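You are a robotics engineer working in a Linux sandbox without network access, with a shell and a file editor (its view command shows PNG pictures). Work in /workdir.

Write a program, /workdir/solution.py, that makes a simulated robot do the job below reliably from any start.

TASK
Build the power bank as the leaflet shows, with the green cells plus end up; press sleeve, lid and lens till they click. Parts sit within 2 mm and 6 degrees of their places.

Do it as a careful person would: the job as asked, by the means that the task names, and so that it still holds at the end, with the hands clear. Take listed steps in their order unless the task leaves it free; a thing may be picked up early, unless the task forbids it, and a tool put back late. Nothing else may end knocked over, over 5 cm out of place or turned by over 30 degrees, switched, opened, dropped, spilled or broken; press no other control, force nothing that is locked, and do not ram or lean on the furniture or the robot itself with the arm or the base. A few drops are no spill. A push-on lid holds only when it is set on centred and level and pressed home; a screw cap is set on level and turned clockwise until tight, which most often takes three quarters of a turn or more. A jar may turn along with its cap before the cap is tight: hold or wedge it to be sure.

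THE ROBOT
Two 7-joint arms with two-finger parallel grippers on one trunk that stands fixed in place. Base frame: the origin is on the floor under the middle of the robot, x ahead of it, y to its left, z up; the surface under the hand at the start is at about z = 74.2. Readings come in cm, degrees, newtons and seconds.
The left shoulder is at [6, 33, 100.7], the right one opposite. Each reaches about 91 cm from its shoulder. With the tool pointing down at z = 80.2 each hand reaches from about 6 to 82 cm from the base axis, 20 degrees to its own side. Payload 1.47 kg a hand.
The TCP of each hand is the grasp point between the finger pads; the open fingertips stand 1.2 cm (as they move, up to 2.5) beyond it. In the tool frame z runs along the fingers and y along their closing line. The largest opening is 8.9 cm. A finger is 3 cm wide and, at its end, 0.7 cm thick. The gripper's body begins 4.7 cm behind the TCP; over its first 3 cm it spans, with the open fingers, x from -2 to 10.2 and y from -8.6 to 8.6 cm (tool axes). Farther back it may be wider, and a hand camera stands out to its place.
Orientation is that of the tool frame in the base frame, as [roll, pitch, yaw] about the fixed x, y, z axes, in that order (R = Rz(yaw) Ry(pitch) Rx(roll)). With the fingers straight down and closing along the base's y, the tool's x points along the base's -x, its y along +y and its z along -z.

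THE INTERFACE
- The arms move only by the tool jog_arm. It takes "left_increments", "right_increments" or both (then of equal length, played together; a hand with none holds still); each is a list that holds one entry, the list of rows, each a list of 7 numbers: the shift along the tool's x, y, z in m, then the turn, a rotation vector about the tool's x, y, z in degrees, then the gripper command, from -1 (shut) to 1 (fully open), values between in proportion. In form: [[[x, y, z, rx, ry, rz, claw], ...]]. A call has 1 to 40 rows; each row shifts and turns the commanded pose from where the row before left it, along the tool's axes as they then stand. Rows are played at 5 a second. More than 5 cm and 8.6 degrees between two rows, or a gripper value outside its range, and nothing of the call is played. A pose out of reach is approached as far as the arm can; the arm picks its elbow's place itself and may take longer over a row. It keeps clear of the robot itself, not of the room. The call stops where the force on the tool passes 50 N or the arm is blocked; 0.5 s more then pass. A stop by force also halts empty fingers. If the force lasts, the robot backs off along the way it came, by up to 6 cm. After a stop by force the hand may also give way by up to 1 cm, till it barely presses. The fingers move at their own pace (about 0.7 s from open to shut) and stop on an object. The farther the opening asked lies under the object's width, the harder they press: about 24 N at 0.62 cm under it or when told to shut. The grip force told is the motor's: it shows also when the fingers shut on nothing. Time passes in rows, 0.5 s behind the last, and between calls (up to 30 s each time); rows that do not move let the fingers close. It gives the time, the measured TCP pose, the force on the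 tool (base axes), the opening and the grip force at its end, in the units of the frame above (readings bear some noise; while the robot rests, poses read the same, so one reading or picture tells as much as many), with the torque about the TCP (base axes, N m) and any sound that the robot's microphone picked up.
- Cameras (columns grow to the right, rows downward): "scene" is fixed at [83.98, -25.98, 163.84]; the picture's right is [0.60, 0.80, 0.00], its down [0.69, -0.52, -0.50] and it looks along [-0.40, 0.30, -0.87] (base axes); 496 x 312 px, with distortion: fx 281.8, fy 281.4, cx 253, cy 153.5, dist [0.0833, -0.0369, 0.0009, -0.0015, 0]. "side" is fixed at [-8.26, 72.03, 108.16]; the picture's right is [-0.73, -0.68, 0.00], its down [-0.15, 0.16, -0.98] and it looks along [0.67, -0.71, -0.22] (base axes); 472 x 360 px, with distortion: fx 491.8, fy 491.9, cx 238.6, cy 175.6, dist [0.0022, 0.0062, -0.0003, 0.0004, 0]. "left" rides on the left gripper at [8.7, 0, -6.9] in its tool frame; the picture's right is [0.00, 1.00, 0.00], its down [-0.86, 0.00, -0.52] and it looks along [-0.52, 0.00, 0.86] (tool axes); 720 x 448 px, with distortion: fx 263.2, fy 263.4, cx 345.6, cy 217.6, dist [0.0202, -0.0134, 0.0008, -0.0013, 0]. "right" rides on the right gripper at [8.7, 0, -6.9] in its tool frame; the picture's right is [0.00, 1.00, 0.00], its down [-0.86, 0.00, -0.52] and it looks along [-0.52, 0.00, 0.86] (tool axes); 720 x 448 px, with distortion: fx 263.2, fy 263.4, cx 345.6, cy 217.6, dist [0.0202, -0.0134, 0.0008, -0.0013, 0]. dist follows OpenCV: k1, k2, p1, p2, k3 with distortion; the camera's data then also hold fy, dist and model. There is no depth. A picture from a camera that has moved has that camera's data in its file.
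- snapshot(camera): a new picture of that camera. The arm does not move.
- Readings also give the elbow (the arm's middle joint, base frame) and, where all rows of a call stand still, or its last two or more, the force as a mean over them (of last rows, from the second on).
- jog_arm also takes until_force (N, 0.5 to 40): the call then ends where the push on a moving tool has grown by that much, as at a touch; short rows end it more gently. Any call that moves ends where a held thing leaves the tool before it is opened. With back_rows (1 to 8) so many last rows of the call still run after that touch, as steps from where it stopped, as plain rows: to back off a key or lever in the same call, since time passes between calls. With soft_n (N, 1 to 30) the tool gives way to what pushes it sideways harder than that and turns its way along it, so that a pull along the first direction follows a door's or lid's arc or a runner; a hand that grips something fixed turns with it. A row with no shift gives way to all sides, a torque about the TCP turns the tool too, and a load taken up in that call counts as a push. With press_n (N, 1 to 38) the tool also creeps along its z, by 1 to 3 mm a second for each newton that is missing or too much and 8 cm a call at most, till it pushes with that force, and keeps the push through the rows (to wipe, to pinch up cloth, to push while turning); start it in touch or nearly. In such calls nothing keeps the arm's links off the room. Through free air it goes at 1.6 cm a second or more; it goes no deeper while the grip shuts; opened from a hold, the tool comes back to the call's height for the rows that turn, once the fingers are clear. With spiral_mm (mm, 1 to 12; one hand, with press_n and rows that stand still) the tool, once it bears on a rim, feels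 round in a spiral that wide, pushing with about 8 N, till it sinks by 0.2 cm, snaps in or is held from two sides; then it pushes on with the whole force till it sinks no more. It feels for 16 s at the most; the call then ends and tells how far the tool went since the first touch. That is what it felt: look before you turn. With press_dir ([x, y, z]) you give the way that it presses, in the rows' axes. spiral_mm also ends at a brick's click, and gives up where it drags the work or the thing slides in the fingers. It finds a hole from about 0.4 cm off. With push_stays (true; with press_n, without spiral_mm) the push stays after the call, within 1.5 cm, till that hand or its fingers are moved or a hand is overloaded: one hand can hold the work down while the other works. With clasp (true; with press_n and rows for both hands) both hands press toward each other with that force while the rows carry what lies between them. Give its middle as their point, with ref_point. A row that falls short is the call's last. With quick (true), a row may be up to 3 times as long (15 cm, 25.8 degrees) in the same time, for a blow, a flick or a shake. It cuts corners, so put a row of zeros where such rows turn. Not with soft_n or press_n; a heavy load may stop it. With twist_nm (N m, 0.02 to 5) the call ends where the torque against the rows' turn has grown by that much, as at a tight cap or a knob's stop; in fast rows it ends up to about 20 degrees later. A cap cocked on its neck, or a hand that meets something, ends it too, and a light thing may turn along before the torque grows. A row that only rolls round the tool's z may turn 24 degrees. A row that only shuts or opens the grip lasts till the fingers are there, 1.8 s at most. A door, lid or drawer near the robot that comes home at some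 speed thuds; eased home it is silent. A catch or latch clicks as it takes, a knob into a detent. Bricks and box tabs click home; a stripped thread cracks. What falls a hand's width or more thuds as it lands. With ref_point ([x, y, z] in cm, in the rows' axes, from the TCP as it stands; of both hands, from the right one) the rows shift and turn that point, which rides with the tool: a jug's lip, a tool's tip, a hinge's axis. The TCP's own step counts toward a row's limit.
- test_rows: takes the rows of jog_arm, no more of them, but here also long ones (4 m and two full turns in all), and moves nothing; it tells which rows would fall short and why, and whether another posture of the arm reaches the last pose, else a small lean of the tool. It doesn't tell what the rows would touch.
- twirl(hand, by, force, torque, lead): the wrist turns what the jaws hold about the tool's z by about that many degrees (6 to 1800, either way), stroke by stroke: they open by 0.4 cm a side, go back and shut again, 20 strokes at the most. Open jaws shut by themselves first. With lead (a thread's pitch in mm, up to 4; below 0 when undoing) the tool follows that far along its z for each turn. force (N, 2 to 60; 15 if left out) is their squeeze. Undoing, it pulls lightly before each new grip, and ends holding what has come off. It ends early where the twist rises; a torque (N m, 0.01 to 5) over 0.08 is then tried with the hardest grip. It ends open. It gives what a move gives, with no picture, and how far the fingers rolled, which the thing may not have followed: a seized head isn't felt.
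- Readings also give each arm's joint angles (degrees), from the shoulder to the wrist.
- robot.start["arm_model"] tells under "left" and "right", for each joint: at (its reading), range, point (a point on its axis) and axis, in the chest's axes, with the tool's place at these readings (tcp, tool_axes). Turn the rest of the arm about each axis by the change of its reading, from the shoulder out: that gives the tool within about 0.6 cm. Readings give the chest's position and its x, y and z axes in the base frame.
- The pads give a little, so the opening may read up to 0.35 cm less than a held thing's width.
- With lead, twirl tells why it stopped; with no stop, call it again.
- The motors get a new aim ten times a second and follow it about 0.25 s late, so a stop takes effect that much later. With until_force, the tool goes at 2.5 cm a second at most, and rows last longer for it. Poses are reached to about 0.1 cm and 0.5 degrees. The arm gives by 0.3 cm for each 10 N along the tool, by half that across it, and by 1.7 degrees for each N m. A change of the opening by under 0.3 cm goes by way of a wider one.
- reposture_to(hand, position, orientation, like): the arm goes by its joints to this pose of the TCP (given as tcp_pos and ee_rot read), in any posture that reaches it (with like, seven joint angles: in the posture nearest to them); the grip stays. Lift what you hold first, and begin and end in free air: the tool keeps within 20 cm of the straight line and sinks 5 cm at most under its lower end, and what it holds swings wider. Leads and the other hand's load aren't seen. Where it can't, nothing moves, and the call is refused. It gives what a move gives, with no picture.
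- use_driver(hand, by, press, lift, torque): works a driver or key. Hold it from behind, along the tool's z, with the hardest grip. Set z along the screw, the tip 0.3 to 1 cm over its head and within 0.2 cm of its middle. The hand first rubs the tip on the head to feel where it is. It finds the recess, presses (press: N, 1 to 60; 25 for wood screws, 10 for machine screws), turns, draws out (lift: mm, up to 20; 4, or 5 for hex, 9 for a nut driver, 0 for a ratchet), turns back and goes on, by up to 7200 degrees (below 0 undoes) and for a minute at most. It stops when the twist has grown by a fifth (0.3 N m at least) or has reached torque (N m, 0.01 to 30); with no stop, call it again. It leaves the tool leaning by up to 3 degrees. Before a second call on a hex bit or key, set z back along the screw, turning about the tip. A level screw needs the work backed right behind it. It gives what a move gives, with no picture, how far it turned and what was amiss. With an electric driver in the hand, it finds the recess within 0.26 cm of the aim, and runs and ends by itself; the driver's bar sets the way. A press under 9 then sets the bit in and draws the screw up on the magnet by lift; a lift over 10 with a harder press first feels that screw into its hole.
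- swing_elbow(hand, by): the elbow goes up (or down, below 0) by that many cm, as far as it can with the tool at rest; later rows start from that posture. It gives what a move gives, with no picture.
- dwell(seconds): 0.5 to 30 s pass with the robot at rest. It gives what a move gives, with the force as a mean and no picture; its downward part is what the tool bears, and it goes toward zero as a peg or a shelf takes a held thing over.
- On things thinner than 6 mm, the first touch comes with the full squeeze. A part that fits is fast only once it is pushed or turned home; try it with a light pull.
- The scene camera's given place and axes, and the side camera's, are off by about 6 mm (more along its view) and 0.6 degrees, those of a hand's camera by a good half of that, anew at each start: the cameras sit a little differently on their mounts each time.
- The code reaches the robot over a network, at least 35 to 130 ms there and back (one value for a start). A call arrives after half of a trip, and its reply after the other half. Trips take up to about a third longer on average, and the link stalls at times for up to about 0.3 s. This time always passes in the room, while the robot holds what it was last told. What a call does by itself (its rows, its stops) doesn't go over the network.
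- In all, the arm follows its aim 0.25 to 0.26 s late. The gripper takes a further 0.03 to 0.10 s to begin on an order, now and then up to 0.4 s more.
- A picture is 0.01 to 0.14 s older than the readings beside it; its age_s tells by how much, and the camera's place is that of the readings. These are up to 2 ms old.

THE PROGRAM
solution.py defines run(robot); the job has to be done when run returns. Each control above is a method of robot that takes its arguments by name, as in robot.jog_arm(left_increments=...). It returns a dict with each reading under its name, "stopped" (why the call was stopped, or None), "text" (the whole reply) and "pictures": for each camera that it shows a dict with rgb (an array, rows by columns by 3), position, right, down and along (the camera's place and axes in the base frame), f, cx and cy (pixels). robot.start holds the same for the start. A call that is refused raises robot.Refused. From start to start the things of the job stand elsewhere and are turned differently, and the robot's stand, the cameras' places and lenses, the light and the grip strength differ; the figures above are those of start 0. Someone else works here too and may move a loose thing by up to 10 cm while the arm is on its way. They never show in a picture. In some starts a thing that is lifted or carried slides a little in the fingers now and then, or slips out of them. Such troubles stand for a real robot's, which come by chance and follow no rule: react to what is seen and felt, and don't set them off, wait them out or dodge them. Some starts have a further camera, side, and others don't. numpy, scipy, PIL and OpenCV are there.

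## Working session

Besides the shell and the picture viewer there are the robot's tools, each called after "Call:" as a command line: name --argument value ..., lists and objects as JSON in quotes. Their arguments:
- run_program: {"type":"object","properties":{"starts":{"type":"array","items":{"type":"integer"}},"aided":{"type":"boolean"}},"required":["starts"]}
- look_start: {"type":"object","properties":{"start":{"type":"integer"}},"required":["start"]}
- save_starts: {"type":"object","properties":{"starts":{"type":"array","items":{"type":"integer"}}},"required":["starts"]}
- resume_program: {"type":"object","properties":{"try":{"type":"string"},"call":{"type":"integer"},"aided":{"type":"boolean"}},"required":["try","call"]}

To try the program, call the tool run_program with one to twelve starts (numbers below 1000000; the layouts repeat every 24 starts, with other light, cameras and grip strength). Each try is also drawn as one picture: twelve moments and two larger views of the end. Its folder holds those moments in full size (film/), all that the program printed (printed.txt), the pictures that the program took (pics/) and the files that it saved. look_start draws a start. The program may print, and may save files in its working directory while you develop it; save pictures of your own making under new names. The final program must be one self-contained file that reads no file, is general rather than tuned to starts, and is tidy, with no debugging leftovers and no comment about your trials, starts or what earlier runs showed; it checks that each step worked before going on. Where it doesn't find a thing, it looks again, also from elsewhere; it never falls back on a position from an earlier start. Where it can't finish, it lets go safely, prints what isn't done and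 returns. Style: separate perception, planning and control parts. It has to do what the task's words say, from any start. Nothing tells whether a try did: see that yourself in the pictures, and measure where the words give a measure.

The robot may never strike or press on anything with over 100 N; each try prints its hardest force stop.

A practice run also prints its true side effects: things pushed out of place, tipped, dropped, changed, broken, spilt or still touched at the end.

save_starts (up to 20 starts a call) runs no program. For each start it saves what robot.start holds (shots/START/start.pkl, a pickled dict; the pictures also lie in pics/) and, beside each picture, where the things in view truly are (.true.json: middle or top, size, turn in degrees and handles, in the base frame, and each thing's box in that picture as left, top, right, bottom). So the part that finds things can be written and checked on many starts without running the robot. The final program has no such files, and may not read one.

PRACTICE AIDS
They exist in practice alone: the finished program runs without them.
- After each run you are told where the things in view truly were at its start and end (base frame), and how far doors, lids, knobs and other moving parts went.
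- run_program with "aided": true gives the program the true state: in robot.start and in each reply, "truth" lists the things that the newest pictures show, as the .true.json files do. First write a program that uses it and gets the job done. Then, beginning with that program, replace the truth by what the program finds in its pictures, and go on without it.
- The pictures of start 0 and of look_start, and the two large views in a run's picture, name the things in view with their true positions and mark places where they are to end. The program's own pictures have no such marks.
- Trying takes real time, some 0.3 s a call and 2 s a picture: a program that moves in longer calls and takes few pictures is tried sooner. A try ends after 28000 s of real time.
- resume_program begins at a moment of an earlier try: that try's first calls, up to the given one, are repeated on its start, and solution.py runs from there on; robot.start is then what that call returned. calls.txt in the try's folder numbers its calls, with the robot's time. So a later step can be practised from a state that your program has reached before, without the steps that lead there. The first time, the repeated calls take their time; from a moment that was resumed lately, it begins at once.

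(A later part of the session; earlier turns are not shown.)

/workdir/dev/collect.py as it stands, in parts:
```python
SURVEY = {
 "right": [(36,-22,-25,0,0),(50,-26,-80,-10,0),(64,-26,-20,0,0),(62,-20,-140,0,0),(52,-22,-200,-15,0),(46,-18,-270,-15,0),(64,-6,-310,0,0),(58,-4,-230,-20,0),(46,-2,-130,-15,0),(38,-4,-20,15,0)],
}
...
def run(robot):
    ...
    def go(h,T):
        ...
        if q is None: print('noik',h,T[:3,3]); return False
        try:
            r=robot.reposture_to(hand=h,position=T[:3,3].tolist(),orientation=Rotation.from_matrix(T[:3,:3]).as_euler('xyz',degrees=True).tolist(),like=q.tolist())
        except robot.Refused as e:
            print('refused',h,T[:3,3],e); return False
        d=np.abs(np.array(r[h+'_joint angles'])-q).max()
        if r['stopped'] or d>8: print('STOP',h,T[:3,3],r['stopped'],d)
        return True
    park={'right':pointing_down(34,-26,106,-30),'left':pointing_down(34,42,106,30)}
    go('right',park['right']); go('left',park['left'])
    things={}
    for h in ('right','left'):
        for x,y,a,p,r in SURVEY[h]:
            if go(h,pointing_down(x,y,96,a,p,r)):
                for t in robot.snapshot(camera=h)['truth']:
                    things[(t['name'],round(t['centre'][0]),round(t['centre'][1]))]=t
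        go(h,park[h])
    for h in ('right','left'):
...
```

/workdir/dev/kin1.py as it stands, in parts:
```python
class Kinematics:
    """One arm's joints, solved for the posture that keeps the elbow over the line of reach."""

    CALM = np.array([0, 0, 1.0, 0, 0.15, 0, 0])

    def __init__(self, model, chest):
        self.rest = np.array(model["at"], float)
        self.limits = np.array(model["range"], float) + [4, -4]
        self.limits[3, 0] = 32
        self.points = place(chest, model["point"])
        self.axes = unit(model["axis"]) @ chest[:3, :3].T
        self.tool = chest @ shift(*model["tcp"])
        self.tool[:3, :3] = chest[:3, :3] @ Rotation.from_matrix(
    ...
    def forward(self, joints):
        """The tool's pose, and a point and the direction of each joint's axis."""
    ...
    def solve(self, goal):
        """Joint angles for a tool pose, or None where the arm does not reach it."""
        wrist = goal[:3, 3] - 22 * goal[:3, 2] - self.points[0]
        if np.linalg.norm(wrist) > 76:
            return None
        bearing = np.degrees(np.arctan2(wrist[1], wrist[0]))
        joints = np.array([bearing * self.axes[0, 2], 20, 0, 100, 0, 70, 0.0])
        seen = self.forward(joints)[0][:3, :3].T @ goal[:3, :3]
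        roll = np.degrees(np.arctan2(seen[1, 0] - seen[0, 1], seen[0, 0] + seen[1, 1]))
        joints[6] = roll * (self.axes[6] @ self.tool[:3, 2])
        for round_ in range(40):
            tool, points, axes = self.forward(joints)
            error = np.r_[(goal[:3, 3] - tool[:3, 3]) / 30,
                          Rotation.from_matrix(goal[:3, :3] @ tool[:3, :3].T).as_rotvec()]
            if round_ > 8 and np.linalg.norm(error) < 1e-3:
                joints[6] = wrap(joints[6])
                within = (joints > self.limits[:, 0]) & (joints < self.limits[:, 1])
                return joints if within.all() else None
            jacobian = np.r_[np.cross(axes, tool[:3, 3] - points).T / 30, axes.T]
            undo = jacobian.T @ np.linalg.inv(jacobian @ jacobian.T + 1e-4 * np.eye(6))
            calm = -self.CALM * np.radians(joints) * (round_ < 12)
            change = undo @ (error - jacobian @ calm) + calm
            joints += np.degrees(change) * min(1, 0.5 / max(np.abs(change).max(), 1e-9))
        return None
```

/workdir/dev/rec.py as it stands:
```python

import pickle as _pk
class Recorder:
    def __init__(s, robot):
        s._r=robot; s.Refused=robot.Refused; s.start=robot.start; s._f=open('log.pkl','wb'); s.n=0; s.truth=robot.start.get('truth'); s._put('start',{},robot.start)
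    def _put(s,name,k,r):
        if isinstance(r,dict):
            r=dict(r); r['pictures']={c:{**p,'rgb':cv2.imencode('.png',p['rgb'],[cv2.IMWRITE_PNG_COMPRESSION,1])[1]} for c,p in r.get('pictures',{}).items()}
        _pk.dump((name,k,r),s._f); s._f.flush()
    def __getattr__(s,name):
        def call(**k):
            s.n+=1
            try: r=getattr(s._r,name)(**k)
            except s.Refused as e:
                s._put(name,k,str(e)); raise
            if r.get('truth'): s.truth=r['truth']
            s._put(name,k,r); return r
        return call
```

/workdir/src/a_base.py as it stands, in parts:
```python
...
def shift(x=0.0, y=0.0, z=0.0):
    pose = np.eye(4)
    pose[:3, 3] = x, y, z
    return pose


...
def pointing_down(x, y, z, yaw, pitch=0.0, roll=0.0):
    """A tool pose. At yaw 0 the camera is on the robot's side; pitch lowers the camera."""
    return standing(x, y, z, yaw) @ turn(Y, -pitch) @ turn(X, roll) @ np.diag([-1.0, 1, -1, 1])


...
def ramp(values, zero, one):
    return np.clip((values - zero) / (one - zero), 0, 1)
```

Call:
run_program --starts '[0,1,2,3,4,5,6,7,8,9,10,11]' --aided true

```text
start 0: the program ran to its end; ended at 80 s after 70 calls; force stops 0; side effects: none; picture: runs/013_start0/film.png
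truly, at the start (base frame, cm): power bank foot middle [38.9, 12.3, 76.0], turned 82.0 degrees; green cell middle [60.4, 30.2, 77.4], turned -48.0 degrees; green cell middle [38.8, 28.2, 77.4], turned 45.0 degrees; green cell middle [40.8, -4.2, 77.4], turned -129.0 degrees; green cell middle [58.9, 26.4, 77.4], turned 90.0 degrees; green cell middle [66.0, 18.5, 77.4], turned -149.0 degrees; green cell middle [56.7, -14.2, 77.4], turned -176.0 degrees; yellow contact cap middle [61.3, 9.6, 74.9], turned 73.0 degrees; green charger board middle [53.4, -21.6, 74.8], turned -118.0 degrees; blue sleeve middle [37.0, -12.4, 78.0], turned -7.0 degrees; white top lid middle [65.4, -19.3, 74.7], turned -100.0 degrees; orange torch lens middle [51.3, -4.2, 74.9], turned -53.0 degrees; rusty cell middle [49.1, 18.1, 77.9], turned -90.0 degrees; rusty cell middle [53.9, 22.9, 77.9], turned -90.0 degrees; cell rack middle [51.5, 20.5, 75.3], turned -90.0 degrees; cross screwdriver middle [49.5, 40.0, 75.5], turned 0.0 degrees
truly, at the end (base frame, cm): power bank foot middle [38.9, 12.3, 76.0], turned 82.0 degrees; green cell middle [60.4, 30.2, 77.4], turned -48.0 degrees; green cell middle [38.8, 28.2, 77.4], turned 45.0 degrees; green cell middle [40.8, -4.2, 77.4], turned -129.0 degrees; green cell middle [58.9, 26.4, 77.4], turned 90.0 degrees; green cell middle [66.0, 18.5, 77.4], turned -149.0 degrees; green cell middle [56.7, -14.2, 77.4], turned -176.0 degrees; yellow contact cap middle [61.3, 9.6, 74.9], turned 73.0 degrees; green charger board middle [53.4, -21.6, 74.8], turned -118.0 degrees; blue sleeve middle [37.0, -12.4, 78.0], turned -7.0 degrees; white top lid middle [65.4, -19.3, 74.7], turned -100.0 degrees; orange torch lens middle [51.3, -4.2, 74.9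], turned -53.0 degrees; parts stand middle [43.5, -25.0, 74.8], turned -90.0 degrees; cross screwdriver middle [49.5, 40.0, 75.5], turned 0.0 degrees; blue face plate middle [49.5, 52.0, 74.6], turned 0.0 degrees; rusty cell middle [53.9, 22.9, 77.9], turned -90.0 degrees
STOP right [ 46. -18.  96.] None 9.221687594691064

start 1: the program ran to its end; ended at 80 s after 70 calls; force stops 0; side effects: none; picture: runs/013_start1/film.png
truly, at the start (base frame, cm): power bank foot middle [57.7, -8.2, 76.0], turned -61.0 degrees; green cell middle [40.0, 19.7, 77.4], turned -91.0 degrees; green cell middle [46.4, 9.8, 77.4], turned 91.0 degrees; green cell middle [48.4, -20.2, 77.4], turned -118.0 degrees; green cell middle [73.7, 21.5, 77.4], turned -7.0 degrees; green cell middle [66.7, 11.5, 77.4], turned -27.0 degrees; green cell middle [47.5, -1.0, 77.4], turned 54.0 degrees; yellow contact cap middle [64.8, -36.1, 74.9], turned -2.0 degrees; green charger board middle [66.6, -11.8, 74.8], turned 95.0 degrees; blue sleeve middle [60.9, -21.9, 78.0], turned 173.0 degrees; white top lid middle [67.0, 3.3, 74.7], turned -84.0 degrees; orange torch lens middle [39.8, -25.8, 74.9], turned 49.0 degrees; rusty cell middle [54.1, 13.1, 77.9], turned -90.0 degrees; parts stand middle [48.5, -30.0, 74.8], turned -90.0 degrees; rusty cell middle [58.9, 17.9, 77.9], turned -90.0 degrees; cell rack middle [56.5, 15.5, 75.3], turned -90.0 degrees
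truly, at the end (base frame, cm): power bank foot middle [57.7, -8.2, 76.0], turned -61.0 degrees; green cell middle [40.0, 19.7, 77.4], turned -91.0 degrees; green cell middle [46.4, 9.8, 77.4], turned 91.0 degrees; green cell middle [48.4, -20.2, 77.4], turned -118.0 degrees; green cell middle [73.7, 21.5, 77.4], turned -7.0 degrees; green cell middle [66.7, 11.5, 77.4], turned -27.0 degrees; green cell middle [47.5, -1.0, 77.4], turned 54.0 degrees; yellow contact cap middle [64.8, -36.1, 74.9], turned -2.0 degrees; green charger board middle [66.6, -11.8, 74.8], turned 95.0 degrees; blue sleeve middle [60.9, -21.9, 78.0], turned 173.0 degrees; white top lid middle [67.0, 3.3, 74.7], turned -84.0 degrees; orange torch lens middle [39.8, -25.8, 74.9], turned 49.0 degrees; parts stand middle [48.5, -30.0, 74.8], turned -90.0 degrees; cross screwdriver middle [54.5, 35.0, 75.5], turned 0.0 degrees; blue face plate middle [54.5, 47.0, 74.6], turned 0.0 degrees; rusty cell middle [58.9, 17.9, 77.9], turned -90.0 degrees

start 2: the program ran to its end; ended at 88 s after 70 calls; force stops 0; side effects: none; picture: runs/013_start2/film.png
truly, at the start (base frame, cm): power bank foot middle [43.5, -0.6, 76.0], turned 95.0 degrees; green cell middle [41.3, 16.5, 77.4], turned -54.0 degrees; green cell middle [48.9, 18.8, 77.9], turned -86.0 degrees; green cell middle [48.8, -21.5, 77.4], turned 109.0 degrees; green cell middle [75.6, 16.1, 74.9], turned 102.0 degrees; green cell middle [59.6, 18.0, 77.4], turned 179.0 degrees; green cell middle [68.1, -6.3, 77.4], turned -88.0 degrees; yellow contact cap middle [37.9, -16.7, 74.9], turned -100.0 degrees; green charger board middle [61.3, -15.3, 74.8], turned 71.0 degrees; blue sleeve middle [58.2,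 -0.2, 78.0], turned 46.0 degrees; white top lid middle [35.3, -28.7, 74.7], turned 78.0 degrees; orange torch lens middle [64.3, -32.2, 74.9], turned -63.0 degrees; parts stand middle [43.5, -30.0, 74.8], turned -90.0 degrees; rusty cell middle [49.2, 14.0, 77.9], turned -86.0 degrees; rusty cell middle [53.7, 19.1, 77.9], turned -86.0 degrees; cell rack middle [51.4, 16.6, 75.3], turned -86.0 degrees
truly, at the end (base frame, cm): power bank foot middle [43.5, -0.6, 76.0], turned 95.0 degrees; green cell middle [41.3, 16.5, 77.4], turned -54.0 degrees; green cell middle [48.9, 18.8, 77.9], turned -86.0 degrees; green cell middle [48.8, -21.5, 77.4], turned 109.0 degrees; green cell middle [75.6, 16.1, 74.9], turned 102.0 degrees; green cell middle [59.6, 18.0, 77.4], turned 179.0 degrees; green cell middle [68.1, -6.3, 77.4], turned -88.0 degrees; yellow contact cap middle [37.9, -16.7, 74.9], turned -100.0 degrees; green charger board middle [61.3, -15.3, 74.8], turned 71.0 degrees; blue sleeve middle [58.2, -0.2, 78.0], turned 46.0 degrees; white top lid middle [35.3, -28.7, 74.7], turned 78.0 degrees; orange torch lens middle [64.3, -32.2, 74.9], turned -63.0 degrees; parts stand middle [43.5, -30.0, 74.8], turned -90.0 degrees; cross screwdriver middle [49.5, 35.0, 75.5], turned 0.0 degrees; blue face plate middle [49.5, 47.0, 74.6], turned 0.0 degrees; rusty cell middle [53.7, 19.1, 77.9], turned -86.0 degrees
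STOP right [ 48.8 -21.5  92. ] None 9.300021877918729

start 3: the program ran to its end; ended at 81 s after 70 calls; force stops 0; side effects: none; picture: runs/013_start3/film.png
truly, at the start (base frame, cm): power bank foot middle [63.4, 8.5, 76.0], turned -164.0 degrees; green cell middle [61.6, 40.1, 74.9], turned 110.0 degrees; green cell middle [50.8, 29.5, 77.4], turned 142.0 degrees; green cell middle [63.4, -9.4, 77.4], turned 102.0 degrees; green cell middle [70.7, 34.5, 77.4], turned -23.0 degrees; green cell middle [78.1, 14.5, 77.4], turned -124.0 degrees; green cell middle [75.3, -5.0, 77.4], turned -71.0 degrees; yellow contact cap middle [49.2, 3.0, 74.9], turned -58.0 degrees; green charger board middle [49.1, 15.3, 74.8], turned 143.0 degrees; blue sleeve middle [67.4, -3.1, 78.0], turned 2.0 degrees; white top lid middle [75.2, -12.1, 74.7], turned -78.0 degrees; orange torch lens middle [51.1, 23.4, 74.9], turned 14.0 degrees; rusty cell middle [59.1, 23.1, 77.9], turned -90.0 degrees; parts stand middle [53.5, -20.0, 74.8], turned -90.0 degrees; rusty cell middle [63.9, 27.9, 77.9], turned -90.0 degrees; cell rack middle [61.5, 25.5, 75.3], turned -90.0 degrees
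truly, at the end (base frame, cm): power bank foot middle [63.4, 8.5, 76.0], turned -164.0 degrees; green cell middle [61.6, 40.1, 74.9], turned 110.0 degrees; green cell middle [50.8, 29.5, 77.4], turned 142.0 degrees; green cell middle [63.4, -9.4, 77.4], turned 102.0 degrees; green cell middle [70.7, 34.5, 77.4], turned -23.0 degrees; green cell middle [78.1, 14.5, 77.4], turned -124.0 degrees; green cell middle [75.3, -5.0, 77.4], turned -71.0 degrees; yellow contact cap middle [49.2, 3.0, 74.9], turned -58.0 degrees; green charger board middle [49.1, 15.3, 74.8], turned 143.0 degrees; blue sleeve middle [67.4, -3.1, 78.0], turned 2.0 degrees; white top lid middle [75.2, -12.1, 74.7], turned -78.0 degrees; orange torch lens middle [51.1, 23.4, 74.9], turned 14.0 degrees; parts stand middle [53.5, -20.0, 74.8], turned -90.0 degrees; cross screwdriver middle [59.5, 45.0, 75.5], turned 1.0 degrees; rusty cell middle [59.1, 23.1, 77.9], turned -90.0 degrees; blue face plate middle [59.5, 57.0, 74.6], turned 0.0 degrees
STOP right [ 34. -26. 106.] stopped (right hand): the arm was blocked; the commanded pose is now the measured one 19.975794924549056

start 4: the program ran to its end; ended at 79 s after 70 calls; force stops 0; side effects: none; picture: runs/013_start4/film.png
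truly, at the start (base frame, cm): power bank foot middle [65.6, 14.8, 76.0], turned 53.0 degrees; green cell middle [37.4, 27.7, 77.4], turned 113.0 degrees; green cell middle [45.0, 41.8, 76.4], turned 74.0 degrees; green cell middle [49.1, 10.3, 77.4], turned 146.0 degrees; green cell middle [62.4, 36.7, 77.4], turned 152.0 degrees; green cell middle [58.4, 22.5, 77.4], turned -156.0 degrees; green cell middle [59.5, 3.7, 77.4], turned 100.0 degrees; yellow contact cap middle [48.9, -1.0, 74.9], turned 148.0 degrees; green charger board middle [55.1, -22.2, 74.8], turned -7.0 degrees; blue sleeve middle [61.7, -7.9, 78.0], turned -107.0 degrees; white top lid middle [34.4, -19.5, 74.7], turned -51.0 degrees; orange torch lens middle [63.8, 6.7, 74.9], turned 90.0 degrees; parts stand middle [43.5, -20.0, 74.8], turned -90.0 degrees; rusty cell middle [49.1, 23.1, 77.9], turned -90.0 degrees; rusty cell middle [53.9, 27.9, 77.9], turned -90.0 degrees; cell rack middle [51.5, 25.5, 75.3], turned -90.0 degrees
truly, at the end (base frame, cm): power bank foot middle [65.6, 14.8, 76.0], turned 53.0 degrees; green cell middle [37.4, 27.7, 77.4], turned 113.0 degrees; green cell middle [45.0, 41.8, 76.4], turned 74.0 degrees; green cell middle [49.1, 10.3, 77.4], turned 146.0 degrees; green cell middle [62.4, 36.7, 77.4], turned 152.0 degrees; green cell middle [58.4, 22.5, 77.4], turned -156.0 degrees; green cell middle [59.5, 3.7, 77.4], turned 100.0 degrees; yellow contact cap middle [48.9, -1.0, 74.9], turned 148.0 degrees; green charger board middle [55.1, -22.2, 74.8], turned -7.0 degrees; blue sleeve middle [61.7, -7.9, 78.0], turned -107.0 degrees; white top lid middle [34.4, -19.5, 74.7], turned -51.0 degrees; orange torch lens middle [63.8, 6.7, 74.9], turned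 90.0 degrees; parts stand middle [43.5, -20.0, 74.8], turned -90.0 degrees; cross screwdriver middle [49.5, 45.0, 75.5], turned 0.0 degrees; rusty cell middle [49.1, 23.1, 77.9], turned -90.0 degrees; rusty cell middle [53.9, 27.9, 77.9], turned -90.0 degrees

start 5: the program ran to its end; ended at 76 s after 70 calls; force stops 0; side effects: none; picture: runs/013_start5/film.png
truly, at the start (base frame, cm): power bank foot middle [52.4, -2.4, 76.0], turned 166.0 degrees; green cell middle [44.8, 30.5, 77.4], turned -12.0 degrees; green cell middle [55.3, 7.4, 77.4], turned 170.0 degrees; green cell middle [61.8, -1.1, 77.4], turned -131.0 degrees; green cell middle [72.0, 29.4, 77.4], turned -126.0 degrees; green cell middle [71.5, 14.8, 75.1], turned 93.0 degrees; green cell middle [64.2, -13.3, 77.4], turned 54.0 degrees; yellow contact cap middle [70.7, -27.2, 74.9], turned 56.0 degrees; green charger board middle [56.4, -12.4, 75.1], turned 145.0 degrees; blue sleeve middle [73.1, 5.6, 78.0], turned -153.0 degrees; white top lid middle [46.8, -29.5, 74.7], turned -175.0 degrees; orange torch lens middle [61.4, 3.1, 74.9], turned 82.0 degrees; parts stand middle [54.7, -18.0, 74.8], turned -116.0 degrees; rusty cell middle [59.6, 19.1, 77.9], turned -84.0 degrees; rusty cell middle [63.9, 24.4, 77.9], turned -84.0 degrees; cell rack middle [61.7, 21.7, 75.3], turned -84.0 degrees
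truly, at the end (base frame, cm): power bank foot middle [52.4, -2.4, 76.0], turned 166.0 degrees; green cell middle [44.8, 30.5, 77.4], turned -12.0 degrees; green cell middle [55.3, 7.4, 77.4], turned 170.0 degrees; green cell middle [61.8, -1.1, 77.4], turned -131.0 degrees; green cell middle [72.0, 29.4, 77.4], turned -126.0 degrees; green cell middle [71.5, 14.8, 75.1], turned 93.0 degrees; green cell middle [64.2, -13.3, 77.4], turned 54.0 degrees; yellow contact cap middle [70.7, -27.2, 74.9], turned 56.0 degrees; green charger board middle [56.4, -12.4, 75.1], turned 145.0 degrees; blue sleeve middle [73.1, 5.6, 78.0], turned -153.0 degrees; white top lid middle [46.8, -29.5, 74.7], turned -175.0 degrees; orange torch lens middle [61.4, 3.1, 74.9], turned 82.0 degrees; parts stand middle [54.7, -18.0, 74.8], turned -116.0 degrees; cross screwdriver middle [59.5, 40.0, 75.5], turned 0.0 degrees; blue face plate middle [59.5, 52.0, 74.6], turned 0.0 degrees; rusty cell middle [59.6, 19.1, 77.9], turned -84.0 degrees

start 6: the program ran to its end; ended at 78 s after 70 calls; force stops 0; side effects: none; picture: runs/013_start6/film.png
truly, at the start (base frame, cm): power bank foot middle [45.5, 2.9, 76.0], turned 175.0 degrees; green cell middle [48.0, 36.9, 76.2], turned -130.0 degrees; green cell middle [42.6, 25.1, 77.4], turned -95.0 degrees; green cell middle [51.6, 8.5, 77.4], turned 174.0 degrees; green cell middle [61.3, 26.1, 77.4], turned 108.0 degrees; green cell middle [55.3, 18.0, 77.9], turned -88.0 degrees; green cell middle [54.4, -1.0, 77.4], turned 88.0 degrees; yellow contact cap middle [61.4, -3.4, 74.9], turned 104.0 degrees; green charger board middle [53.5, -18.2, 75.8], turned 12.0 degrees; blue sleeve middle [66.7,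 -18.8, 78.0], turned -89.0 degrees; white top lid middle [55.3, -17.6, 74.7], turned -102.0 degrees; orange torch lens middle [37.8, -9.4, 74.9], turned -149.0 degrees; parts stand middle [43.5, -25.0, 74.8], turned -90.0 degrees; rusty cell middle [50.5, 17.8, 77.9], turned -88.0 degrees; rusty cell middle [55.1, 22.8, 77.9], turned -88.0 degrees; cell rack middle [52.8, 20.3, 75.3], turned -88.0 degrees
truly, at the end (base frame, cm): power bank foot middle [45.5, 2.9, 76.0], turned 175.0 degrees; green cell middle [48.0, 36.9, 76.2], turned -130.0 degrees; green cell middle [42.6, 25.1, 77.4], turned -95.0 degrees; green cell middle [51.6, 8.5, 77.4], turned 174.0 degrees; green cell middle [61.3, 26.1, 77.4], turned 108.0 degrees; green cell middle [55.3, 18.0, 77.9], turned -88.0 degrees; green cell middle [54.4, -1.0, 77.4], turned 88.0 degrees; yellow contact cap middle [61.4, -3.4, 74.9], turned 104.0 degrees; green charger board middle [53.5, -18.2, 75.8], turned 12.0 degrees; blue sleeve middle [66.7, -18.8, 78.0], turned -89.0 degrees; white top lid middle [55.3, -17.6, 74.7], turned -102.0 degrees; orange torch lens middle [37.8, -9.4, 74.9], turned -149.0 degrees; parts stand middle [43.5, -25.0, 74.8], turned -90.0 degrees; cross screwdriver middle [49.5, 40.0, 75.5], turned 0.0 degrees; blue face plate middle [49.5, 52.0, 74.6], turned 0.0 degrees; rusty cell middle [55.1, 22.8, 77.9], turned -88.0 degrees

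start 7: the program ran to its end; ended at 80 s after 70 calls; force stops 0; side effects: none; picture: runs/013_start7/film.png
truly, at the start (base frame, cm): power bank foot middle [45.0, 16.6, 76.0], turned -121.0 degrees; green cell middle [38.8, 26.2, 77.4], turned 153.0 degrees; green cell middle [54.1, 17.9, 77.9], turned -90.0 degrees; green cell middle [39.1, -3.4, 77.4], turned 180.0 degrees; green cell middle [65.0, 19.7, 77.4], turned -25.0 degrees; green cell middle [66.9, -3.2, 77.4], turned -83.0 degrees; green cell middle [60.2, 2.2, 77.4], turned 105.0 degrees; yellow contact cap middle [41.3, -20.6, 74.9], turned -27.0 degrees; green charger board middle [45.7, -11.0, 74.8], turned -10.0 degrees; blue sleeve middle [62.0, -35.5, 78.0], turned 138.0 degrees; white top lid middle [58.9, -8.6, 74.7], turned -95.0 degrees; orange torch lens middle [46.3, -5.4, 74.9], turned 142.0 degrees; rusty cell middle [54.1, 13.1, 77.9], turned -90.0 degrees; rusty cell middle [58.9, 17.9, 77.9], turned -90.0 degrees; cell rack middle [56.5, 15.5, 75.3], turned -90.0 degrees; cross screwdriver middle [54.5, 35.0, 75.5], turned 0.0 degrees
truly, at the end (base frame, cm): power bank foot middle [45.0, 16.6, 76.0], turned -121.0 degrees; green cell middle [38.8, 26.2, 77.4], turned 153.0 degrees; green cell middle [54.1, 17.9, 77.9], turned -90.0 degrees; green cell middle [39.1, -3.4, 77.4], turned 180.0 degrees; green cell middle [65.0, 19.7, 77.4], turned -25.0 degrees; green cell middle [66.9, -3.2, 77.4], turned -83.0 degrees; green cell middle [60.2, 2.2, 77.4], turned 105.0 degrees; yellow contact cap middle [41.3, -20.6, 74.9], turned -27.0 degrees; green charger board middle [45.7, -11.0, 74.8], turned -10.0 degrees; blue sleeve middle [62.0, -35.5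, 78.0], turned 138.0 degrees; white top lid middle [58.9, -8.6, 74.7], turned -95.0 degrees; orange torch lens middle [46.3, -5.4, 74.9], turned 142.0 degrees; parts stand middle [48.5, -30.0, 74.8], turned -90.0 degrees; cross screwdriver middle [54.5, 35.0, 75.5], turned 0.0 degrees; blue face plate middle [54.5, 47.0, 74.6], turned 0.0 degrees; rusty cell middle [58.9, 17.9, 77.9], turned -90.0 degrees

start 8: the program ran to its end; ended at 89 s after 70 calls; force stops 0; side effects: none; picture: runs/013_start8/film.png
truly, at the start (base frame, cm): power bank foot middle [70.7, 23.8, 76.0], turned -35.0 degrees; green cell middle [45.9, 28.5, 77.4], turned 103.0 degrees; green cell middle [49.6, 37.5, 77.4], turned 180.0 degrees; green cell middle [59.3, 6.9, 77.4], turned 17.0 degrees; green cell middle [71.6, 42.7, 74.9], turned 2.0 degrees; green cell middle [69.6, 14.5, 77.4], turned -71.0 degrees; green cell middle [64.8, 7.2, 77.4], turned 121.0 degrees; yellow contact cap middle [47.0, -5.8, 74.9], turned 104.0 degrees; green charger board middle [50.1, -5.2, 75.9], turned -165.0 degrees; blue sleeve middle [64.8, -6.4, 78.0], turned 131.0 degrees; white top lid middle [71.9, 6.0, 74.7], turned -115.0 degrees; orange torch lens middle [41.2, 2.6, 74.9], turned 124.0 degrees; plate screw middle [43.0, 80.0, 75.6], turned -90.0 degrees; parts stand middle [48.5, -20.0, 74.8], turned -90.0 degrees; screw rack middle [43.0, 84.5, 74.6], turned -90.0 degrees; blue face plate middle [54.5, 57.0, 74.6], turned 0.0 degrees
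truly, at the end (base frame, cm): power bank foot middle [70.7, 23.8, 76.0], turned -35.0 degrees; green cell middle [45.9, 28.5, 77.4], turned 103.0 degrees; green cell middle [49.6, 37.5, 77.4], turned 180.0 degrees; green cell middle [59.3, 6.9, 77.4], turned 17.0 degrees; green cell middle [71.6, 42.7, 74.9], turned 2.0 degrees; green cell middle [69.6, 14.5, 77.4], turned -71.0 degrees; green cell middle [64.8, 7.2, 77.4], turned 121.0 degrees; yellow contact cap middle [47.0, -5.8, 74.9], turned 104.0 degrees; green charger board middle [50.1, -5.2, 75.9], turned -165.0 degrees; blue sleeve middle [64.8, -6.4, 78.0], turned 131.0 degrees; white top lid middle [71.9, 6.0, 74.7], turned -115.0 degrees; orange torch lens middle [41.2, 2.6, 74.9], turned 124.0 degrees; parts stand middle [48.5, -20.0, 74.8], turned -90.0 degrees; cross screwdriver middle [54.5, 45.0, 75.5], turned 0.0 degrees; rusty cell middle [54.1, 23.1, 77.9], turned -90.0 degrees; rusty cell middle [58.9, 27.9, 77.9], turned -90.0 degrees
STOP right [ 46. -18.  96.] None 10.353220990132385

start 9: the program ran to its end; ended at 86 s after 70 calls; force stops 0; side effects: none; picture: runs/013_start9/film.png
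truly, at the start (base frame, cm): power bank foot middle [69.5, -9.0, 76.0], turned 22.0 degrees; green cell middle [57.7, 31.5, 74.9], turned -30.0 degrees; green cell middle [45.1, 23.7, 77.4], turned 21.0 degrees; green cell middle [53.9, 0.6, 77.4], turned 80.0 degrees; green cell middle [72.7, 11.5, 77.4], turned 42.0 degrees; green cell middle [71.7, 15.7, 77.4], turned -53.0 degrees; green cell middle [60.2, 0.5, 77.4], turned 131.0 degrees; yellow contact cap middle [41.5, 11.3, 74.9], turned -124.0 degrees; green charger board middle [47.1, 3.0, 74.8], turned -177.0 degrees; blue sleeve middle [57.9, -9.2, 78.0], turned -64.0 degrees; white top lid middle [70.6, -22.0, 74.7], turned 109.0 degrees; orange torch lens middle [43.8, -17.3, 74.9], turned -141.0 degrees; parts stand middle [48.5, -30.0, 74.8], turned -90.0 degrees; rusty cell middle [54.1, 13.1, 77.9], turned -90.0 degrees; rusty cell middle [58.9, 17.9, 77.9], turned -90.0 degrees; cell rack middle [56.5, 15.5, 75.3], turned -90.0 degrees
truly, at the end (base frame, cm): power bank foot middle [69.5, -9.0, 76.0], turned 22.0 degrees; green cell middle [57.7, 31.5, 74.9], turned -30.0 degrees; green cell middle [45.1, 23.7, 77.4], turned 21.0 degrees; green cell middle [53.9, 0.6, 77.4], turned 80.0 degrees; green cell middle [72.7, 11.5, 77.4], turned 42.0 degrees; green cell middle [71.7, 15.7, 77.4], turned -53.0 degrees; green cell middle [60.2, 0.5, 77.4], turned 131.0 degrees; yellow contact cap middle [41.5, 11.3, 74.9], turned -124.0 degrees; green charger board middle [47.1, 3.0, 74.8], turned -177.0 degrees; blue sleeve middle [57.9, -9.2, 78.0], turned -64.0 degrees; white top lid middle [70.6, -22.0, 74.7], turned 109.0 degrees; orange torch lens middle [43.8, -17.3, 74.9], turned -141.0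 degrees; parts stand middle [48.5, -30.0, 74.8], turned -90.0 degrees; cross screwdriver middle [54.5, 35.0, 75.5], turned 2.0 degrees; blue face plate middle [54.5, 47.0, 74.6], turned 0.0 degrees; plate screw middle [43.0, 70.0, 75.6], turned -90.0 degrees

start 10: the program ran to its end; ended at 79 s after 70 calls; force stops 0; side effects: none; picture: runs/013_start10/film.png
truly, at the start (base frame, cm): power bank foot middle [45.7, -0.5, 76.0], turned -11.0 degrees; green cell middle [44.2, 31.5, 77.4], turned -59.0 degrees; green cell middle [44.1, 18.6, 77.4], turned 143.0 degrees; green cell middle [61.0, -7.1, 77.4], turned 37.0 degrees; green cell middle [67.1, 29.1, 77.4], turned 165.0 degrees; green cell middle [67.2, 18.1, 77.4], turned -7.0 degrees; green cell middle [58.9, 3.9, 77.4], turned -52.0 degrees; yellow contact cap middle [70.1, -6.8, 74.9], turned -129.0 degrees; green charger board middle [39.7, -12.0, 74.8], turned 107.0 degrees; blue sleeve middle [69.2, 10.8, 78.0], turned -147.0 degrees; white top lid middle [59.0, -25.2, 74.7], turned -145.0 degrees; orange torch lens middle [50.2, -12.2, 74.9], turned 69.0 degrees; rusty cell middle [54.1, 23.1, 77.9], turned -90.0 degrees; rusty cell middle [58.9, 27.9, 77.9], turned -90.0 degrees; cell rack middle [56.5, 25.5, 75.3], turned -90.0 degrees; cross screwdriver middle [54.5, 45.0, 75.5], turned 0.0 degrees
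truly, at the end (base frame, cm): power bank foot middle [45.7, -0.5, 76.0], turned -11.0 degrees; green cell middle [44.2, 31.5, 77.4], turned -59.0 degrees; green cell middle [44.1, 18.6, 77.4], turned 143.0 degrees; green cell middle [61.0, -7.1, 77.4], turned 37.0 degrees; green cell middle [67.1, 29.1, 77.4], turned 165.0 degrees; green cell middle [67.2, 18.1, 77.4], turned -7.0 degrees; green cell middle [58.9, 3.9, 77.4], turned -52.0 degrees; yellow contact cap middle [70.1, -6.8, 74.9], turned -129.0 degrees; green charger board middle [39.7, -12.0, 74.8], turned 107.0 degrees; blue sleeve middle [69.2, 10.8, 78.0], turned -147.0 degrees; white top lid middle [59.0, -25.2, 74.7], turned -145.0 degrees; orange torch lens middle [50.2, -12.2, 74.9], turned 69.0 degrees; parts stand middle [48.5, -20.0, 74.8], turned -90.0 degrees; cross screwdriver middle [54.5, 45.0, 75.5], turned 0.0 degrees; rusty cell middle [54.1, 23.1, 77.9], turned -90.0 degrees; rusty cell middle [58.9, 27.9, 77.9], turned -90.0 degrees
STOP right [ 34. -26. 106.] stopped (right hand): the arm was blocked; the commanded pose is now the measured one 23.347166541574687

start 11: the program ran to its end; ended at 83 s after 70 calls; force stops 0; side effects: none; picture: runs/013_start11/film.png
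truly, at the start (base frame, cm): power bank foot middle [65.3, -8.7, 76.0], turned -32.0 degrees; green cell middle [50.0, 20.0, 77.4], turned -104.0 degrees; green cell middle [43.9, 12.2, 77.4], turned 80.0 degrees; green cell middle [49.4, -26.5, 77.4], turned 144.0 degrees; green cell middle [73.6, 19.5, 77.4], turned 142.0 degrees; green cell middle [61.6, 7.4, 77.9], turned -89.0 degrees; green cell middle [59.3, -25.1, 77.4], turned -159.0 degrees; yellow contact cap middle [46.3, -6.2, 74.9], turned 101.0 degrees; green charger board middle [57.7, -39.4, 75.6], turned -40.0 degrees; blue sleeve middle [77.0, -39.1, 78.0], turned 106.0 degrees; white top lid middle [67.2, -21.9, 74.7], turned 68.0 degrees; orange torch lens middle [42.8, 5.4, 74.9], turned -117.0 degrees; rusty cell middle [56.8, 7.3, 77.9], turned -89.0 degrees; parts stand middle [53.7, -39.7, 74.8], turned -126.0 degrees; rusty cell middle [61.6, 12.2, 77.9], turned -89.0 degrees; cell rack middle [59.2, 9.7, 75.3], turned -89.0 degrees
truly, at the end (base frame, cm): power bank foot middle [65.3, -8.7, 76.0], turned -32.0 degrees; green cell middle [50.0, 20.0, 77.4], turned -104.0 degrees; green cell middle [43.9, 12.2, 77.4], turned 80.0 degrees; green cell middle [49.4, -26.5, 77.4], turned 144.0 degrees; green cell middle [73.6, 19.5, 77.4], turned 142.0 degrees; green cell middle [61.6, 7.4, 77.9], turned -89.0 degrees; green cell middle [59.3, -25.1, 77.4], turned -159.0 degrees; yellow contact cap middle [46.3, -6.2, 74.9], turned 101.0 degrees; green charger board middle [57.7, -39.4, 75.6], turned -40.0 degrees; blue sleeve middle [77.0, -39.1, 78.0], turned 106.0 degrees; white top lid middle [67.2, -21.9, 74.7], turned 68.0 degrees; orange torch lens middle [42.8, 5.4, 74.9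], turned -117.0 degrees; blue face plate middle [54.5, 42.0, 74.6], turned 0.0 degrees; cross screwdriver middle [54.5, 30.0, 75.5], turned 0.0 degrees; plate screw middle [43.0, 65.0, 75.6], turned -90.0 degrees; parts stand middle [53.7, -39.7, 74.8], turned -126.0 degrees
STOP left [43.9 12.2 92. ] None 10.148873256602524
```

```bash
cd /workdir && cat > dev/logs.py <<'E'
import pickle,cv2,numpy as np
def load(run,decode=True):
    out=[]
    with open(run+'/log.pkl','rb') as f:
        while True:
            try: n,k,r=pickle.load(f)
            except EOFError: break
            if decode and isinstance(r,dict):
                for p in r.get('pictures',{}).values(): p['rgb']=cv2.imdecode(p['rgb'],1)
            out.append((n,k,r))
    return out
E
python3 - <<'E'
import sys; sys.path.insert(0,'dev')
from logs import *
for s in range(12):
    L=load(f'runs/013_start{s}',False)
    r=L[0][2]; print(s,r['right_tcp_pos'],r['right_joint angles'],r['right_elbow'])
    for i,(n,k,r) in enumerate(L):
        if n=='reposture_to' and (r['stopped'] or i==1 and s in (0,4,8)):
            print('   ',i,k['position'],np.round(k['like']),r['right_tcp_pos'],r['right_joint angles'],r['right_elbow'],r['right_force'],r['clock']); 
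            if s==3: print(r['text'])
E
```

```text
0 [41.71, -20.08, 108.95] [62.2, -23.8, -33.5, 115.6, -12.9, 84.7, -147.7] [4.8, -41.24, 129.24]
    1 [34.0, -26.0, 106.0] [  14.  -37.    0.  134.   -0.   83. -136.] [33.99, -25.97, 105.95] [15.4, -37.7, -1.0, 134.7, -0.4, 82.8, -135.4] [-7.11, -36.75, 127.07] [0.1, 0.8, -0.3] 1.8
1 [41.3, -27.95, 109.59] [68.9, -35.9, -42.6, 117.2, -23.4, 90.8, -148.1] [4.51, -47.38, 126.74]
2 [47.41, -26.87, 101.21] [71.2, -21.2, -54.9, 120.8, -18.1, 72.6, -156.2] [7.21, -41.89, 129.3]
3 [37.21, -12.26, 106.88] [46.8, -20.6, -10.8, 120.4, -3.8, 79.9, -142.7] [2.8, -37.64, 129.86]
    1 [34.0, -26.0, 106.0] [  14.  -37.    0.  134.    0.   83. -136.] [36.95, -16.22, 106.71] [34.0, -24.7, -4.6, 124.3, -1.5, 80.4, -142.4] [-0.07, -37.33, 129.58] [-0.3, -0.1, -0.8] 2.0
clock: 2.0
left_tcp_pos: [42.74, 17.52, 106.74]
left_ee_rot: [180.0, 0.0, -180.0]
left_force: [-0.6, 0.0, -0.1]
left_moment: [-0.03, 0.04, -0.01]
left_gripper_width: 8.88
left_grip_force: 0.0
left_joint angles: [59.1, -18.6, -30.6, 116.4, -9.5, 79.9, -148.5]
left_elbow: [5.73, 38.42, 129.6]
right_tcp_pos: [36.95, -16.22, 106.71]
right_ee_rot: [179.7, -0.4, 172.4]
right_force: [-0.3, -0.1, -0.8]
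right_moment: [-0.01, 0.01, -0.02]
right_gripper_width: 8.88
right_grip_force: 0.0
right_joint angles: [34.0, -24.7, -4.6, 124.3, -1.5, 80.4, -142.4]
right_elbow: [-0.07, -37.33, 129.58]
the right forearm leant on something, up to 42 N
chest position: [-0.01, 0.01, 100.7]
chest axes: [[1.0, 0.0, 0.0], [0.0, 1.0, 0.0], [0.0, 0.0, 1.0]]
hardest press of base, trunk or arm so far: 42 N
stops so far: 1
stopped (right hand): the arm was blocked; the commanded pose is now the measured one
4 [44.51, -12.66, 100.82] [44.5, -8.2, -15.7, 118.7, -2.3, 69.2, -150.2] [7.61, -33.58, 130.44]
    1 [34.0, -26.0, 106.0] [  14.  -38.    0.  134.    0.   83. -136.] [34.01, -25.98, 105.97] [15.4, -37.6, -0.9, 134.6, -0.6, 82.9, -135.4] [-7.12, -36.8, 127.13] [0.9, 1.1, 0.1] 1.4
5 [42.37, -18.6, 101.71] [63.0, -21.1, -35.9, 125.4, -12.8, 72.4, -147.1] [5.65, -40.15, 129.5]
6 [45.93, -24.84, 99.49] [62.4, -19.0, -45.5, 125.5, -14.4, 68.8, -156.2] [6.59, -40.27, 129.52]
7 [37.05, -12.7, 107.37] [61.5, -23.1, -22.8, 120.1, -8.8, 81.5, -138.3] [4.45, -40.34, 129.52]
8 [48.26, -8.61, 106.62] [23.0, 1.7, 7.1, 98.7, -0.2, 79.6, -149.8] [11.61, -30.07, 129.66]
    1 [34.0, -26.0, 106.0] [  14.  -38.   -0.  135.   -0.   83. -136.] [33.97, -26.01, 105.98] [14.5, -37.5, -0.4, 134.5, -0.2, 83.1, -135.5] [-7.12, -36.55, 127.2] [-0.2, -1.2, -0.5] 2.4
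9 [42.77, -17.66, 103.71] [82.0, -26.0, -49.1, 120.7, -19.8, 77.7, -139.7] [8.42, -43.09, 128.53]
10 [37.57, -11.1, 106.41] [47.9, -18.8, -11.1, 119.6, -3.6, 78.9, -141.8] [3.71, -37.3, 129.94]
    1 [34.0, -26.0, 106.0] [  14.  -38.    0.  134.   -0.   83. -136.] [37.11, -16.48, 106.47] [37.4, -24.9, -7.9, 124.7, -2.7, 80.1, -139.3] [0.44, -38.21, 129.43] [-0.2, 0.5, 0.0] 1.3
11 [42.87, -33.31, 103.14] [63.9, -37.3, -49.4, 125.9, -27.7, 81.5, -154.6] [2.85, -48.2, 126.15]
```

View /workdir/runs/013_start3/film.png

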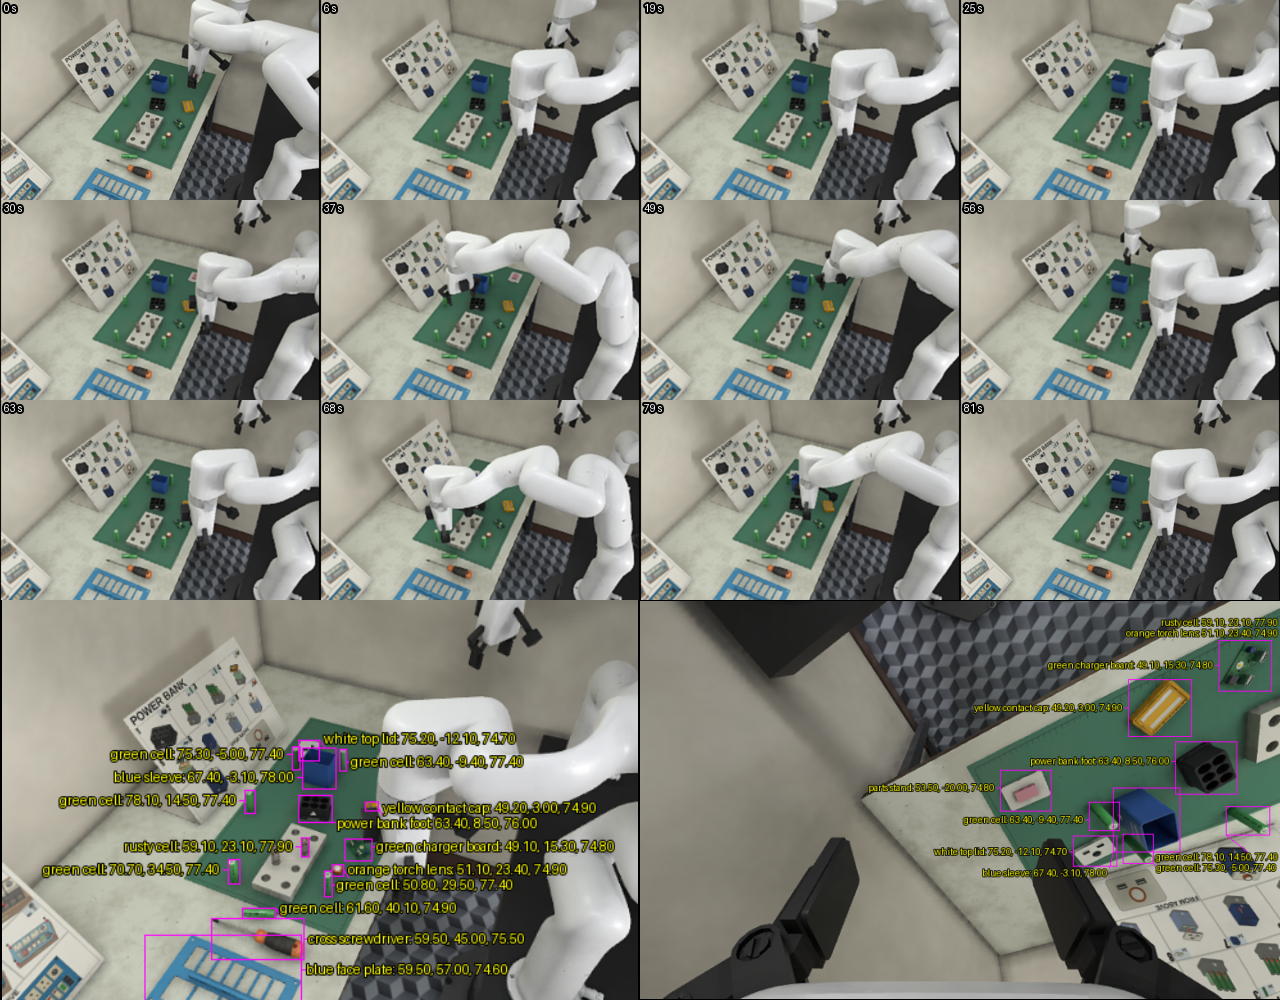

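```bash
cd /workdir && python3 - <<'E'
s=open('dev/kin1.py').read()
s=s.replace('''    """One arm's joints, solved for the posture that keeps the elbow over the line of reach."""

    CALM = np.array([0, 0, 1.0, 0, 0.15, 0, 0])
''','''    """One arm's joints, solved for postures in which the elbow does not stand out sideways."""
''')
s=s.replace("""            calm = -self.CALM * np.radians(joints) * (round_ < 12)
""","""            back = ramp(joints[1], 5, -25)
            calm = -np.radians(joints) * [back, 0, 1 - back, 0, 0.15, 0, 0] * (round_ < 12)
""")
open('dev/kin1.py','w').write(s)
s=open('dev/collect.py').read()
s=s.replace(""" "right": [(36,-22,-25,0,0),(50,-26,-80,-10,0),(64,-26,-20,0,0),(62,-20,-140,0,0),(52,-22,-200,-15,0),(46,-18,-270,-15,0),(64,-6,-310,0,0),(58,-4,-230,-20,0),(46,-2,-130,-15,0),(38,-4,-20,15,0)],""",
""" "right": [(38,-4,-20,15,0),(46,-2,-130,-15,0),(58,-4,-230,-20,0),(64,-6,-310,0,0),(46,-18,-270,-15,0),(52,-22,-200,-15,0),(62,-20,-140,0,0),(64,-26,-20,0,0),(50,-26,-80,-10,0),(37,-21,-25,0,0)],""")
s=s.replace("pointing_down(34,-26,106,-30)","pointing_down(38,-24,104,-30)").replace("pointing_down(34,42,106,30)","pointing_down(38,40,104,30)")
s=s.replace("go('right',park['right']); go('left',park['left'])","go('left',park['left'])").replace("d>8","d>15")
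open('dev/collect.py','w').write(s)
E
cat src/a_base.py dev/kin1.py dev/rec.py dev/collect.py > solution.py
python3 - <<'E'
import sys,pickle,time; sys.path.insert(0,'.')
import solution as S, numpy as np
np.set_printoptions(precision=1,suppress=True,linewidth=150)
def bulge(K,q):
    T,P,A=K.forward(np.array(q,float)); return P[3][1]-13.5*abs(A[3][1])
s=pickle.load(open('shots/0/start.pkl','rb'))
chest=S.shift(*s['chest position']); chest[:3,:3]=np.transpose(s['chest axes'])
K=S.Kinematics(s['arm_model']['right'],chest)
print('contact',bulge(K,[37.4, -24.9, -7.9, 124.7, -2.7, 80.1, -139.3]),bulge(K,[34.0, -24.7, -4.6, 124.3, -1.5, 80.4, -142.4]),'free',bulge(K,[15.4, -37.6, -0.9, 134.6, -0.6, 82.9, -135.4]))
prev=None
for x,y,a,p,r in S.SURVEY['right']+[(38,-24,-30,0,0)]:
    q=K.solve(S.pointing_down(x,y,96,a,p,r)); print(x,y,q,round(bulge(K,q),1), None if prev is None else round(min(bulge(K,prev+(q-prev)*t) for t in np.linspace(0,1,11)),1)); prev=q
q1=K.solve(S.pointing_down(38,-4,96,-20,15))
for i in range(24):
    s=pickle.load(open(f'shots/{i}/start.pkl','rb')); q0=np.array(s['right_joint angles'])
    b=[bulge(K,q0+(q1-q0)*t) for t in np.linspace(0,1,21)]; print(i,round(b[0],1),round(min(b),1),end=' | ')
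E
```

```text
contact -49.8321376460143 -49.228748792564545 free -49.76517432113082
38 -4 [  19.6  -12.1   27.3  132.   -10.3   53.2 -107.5] -40.5 None
46 -2 [ 27.8  -2.2   8.8 125.3   5.6  42.4 -17. ] -41.2 -41.2
58 -4 [ 37.3  23.4  -1.3  89.5 -21.1  67.2  94.3] -34.0 -41.2
64 -6 [ 25.   35.5  -0.   68.6  -0.   75.9 155. ] -36.2 -36.2
46 -18 [ 20.3  -2.5   6.9 120.5 -13.9  69.5 122.9] -43.0 -43.0
52 -22 [  9.6  -6.9   6.9 129.6 -11.3  45.7  43.6] -45.0 -45.0
62 -20 [ 13.1  20.6  -0.   91.3  -0.   68.1 -26.9] -42.7 -45.0
64 -26 [   6.9   22.6   -0.    88.5   -0.    69.  -153.1] -44.5 -44.5
50 -26 [   3.3   -3.4    1.1  122.1   11.3   62.7 -100.9] -46.1 -46.1
37 -21 [   0.9  -28.    18.1  143.3    9.4   63.9 -142.1] -44.3 -46.1
38 -24 [   0.6  -27.3   13.5  143.3    6.9   63.5 -140.4] -45.0 -45.0
0 -52.5 -52.5 | 1 -57.9 -57.9 | 2 -54.0 -54.0 | 3 -48.5 -48.5 | 4 -45.2 -45.2 | 5 -51.8 -51.8 | 6 -52.5 -52.5 | 7 -50.3 -50.3 | 8 -41.7 -41.7 | 9 -53.5 -53.5 | 10 -47.8 -47.8 | 11 -59.4 -59.4 | 12 -44.6 -44.6 | 13 -53.8 -53.8 | 14 -56.2 -56.2 | 15 -25.2 -41.1 | 16 -43.1 -43.1 | 17 -55.8 -55.8 | 18 -55.7 -55.7 | 19 -55.6 -55.6 | 20 -52.0 -52.0 | 21 -53.3 -53.3 | 22 -56.3 -56.3 | 23 -42.0 -42.0 | 
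```

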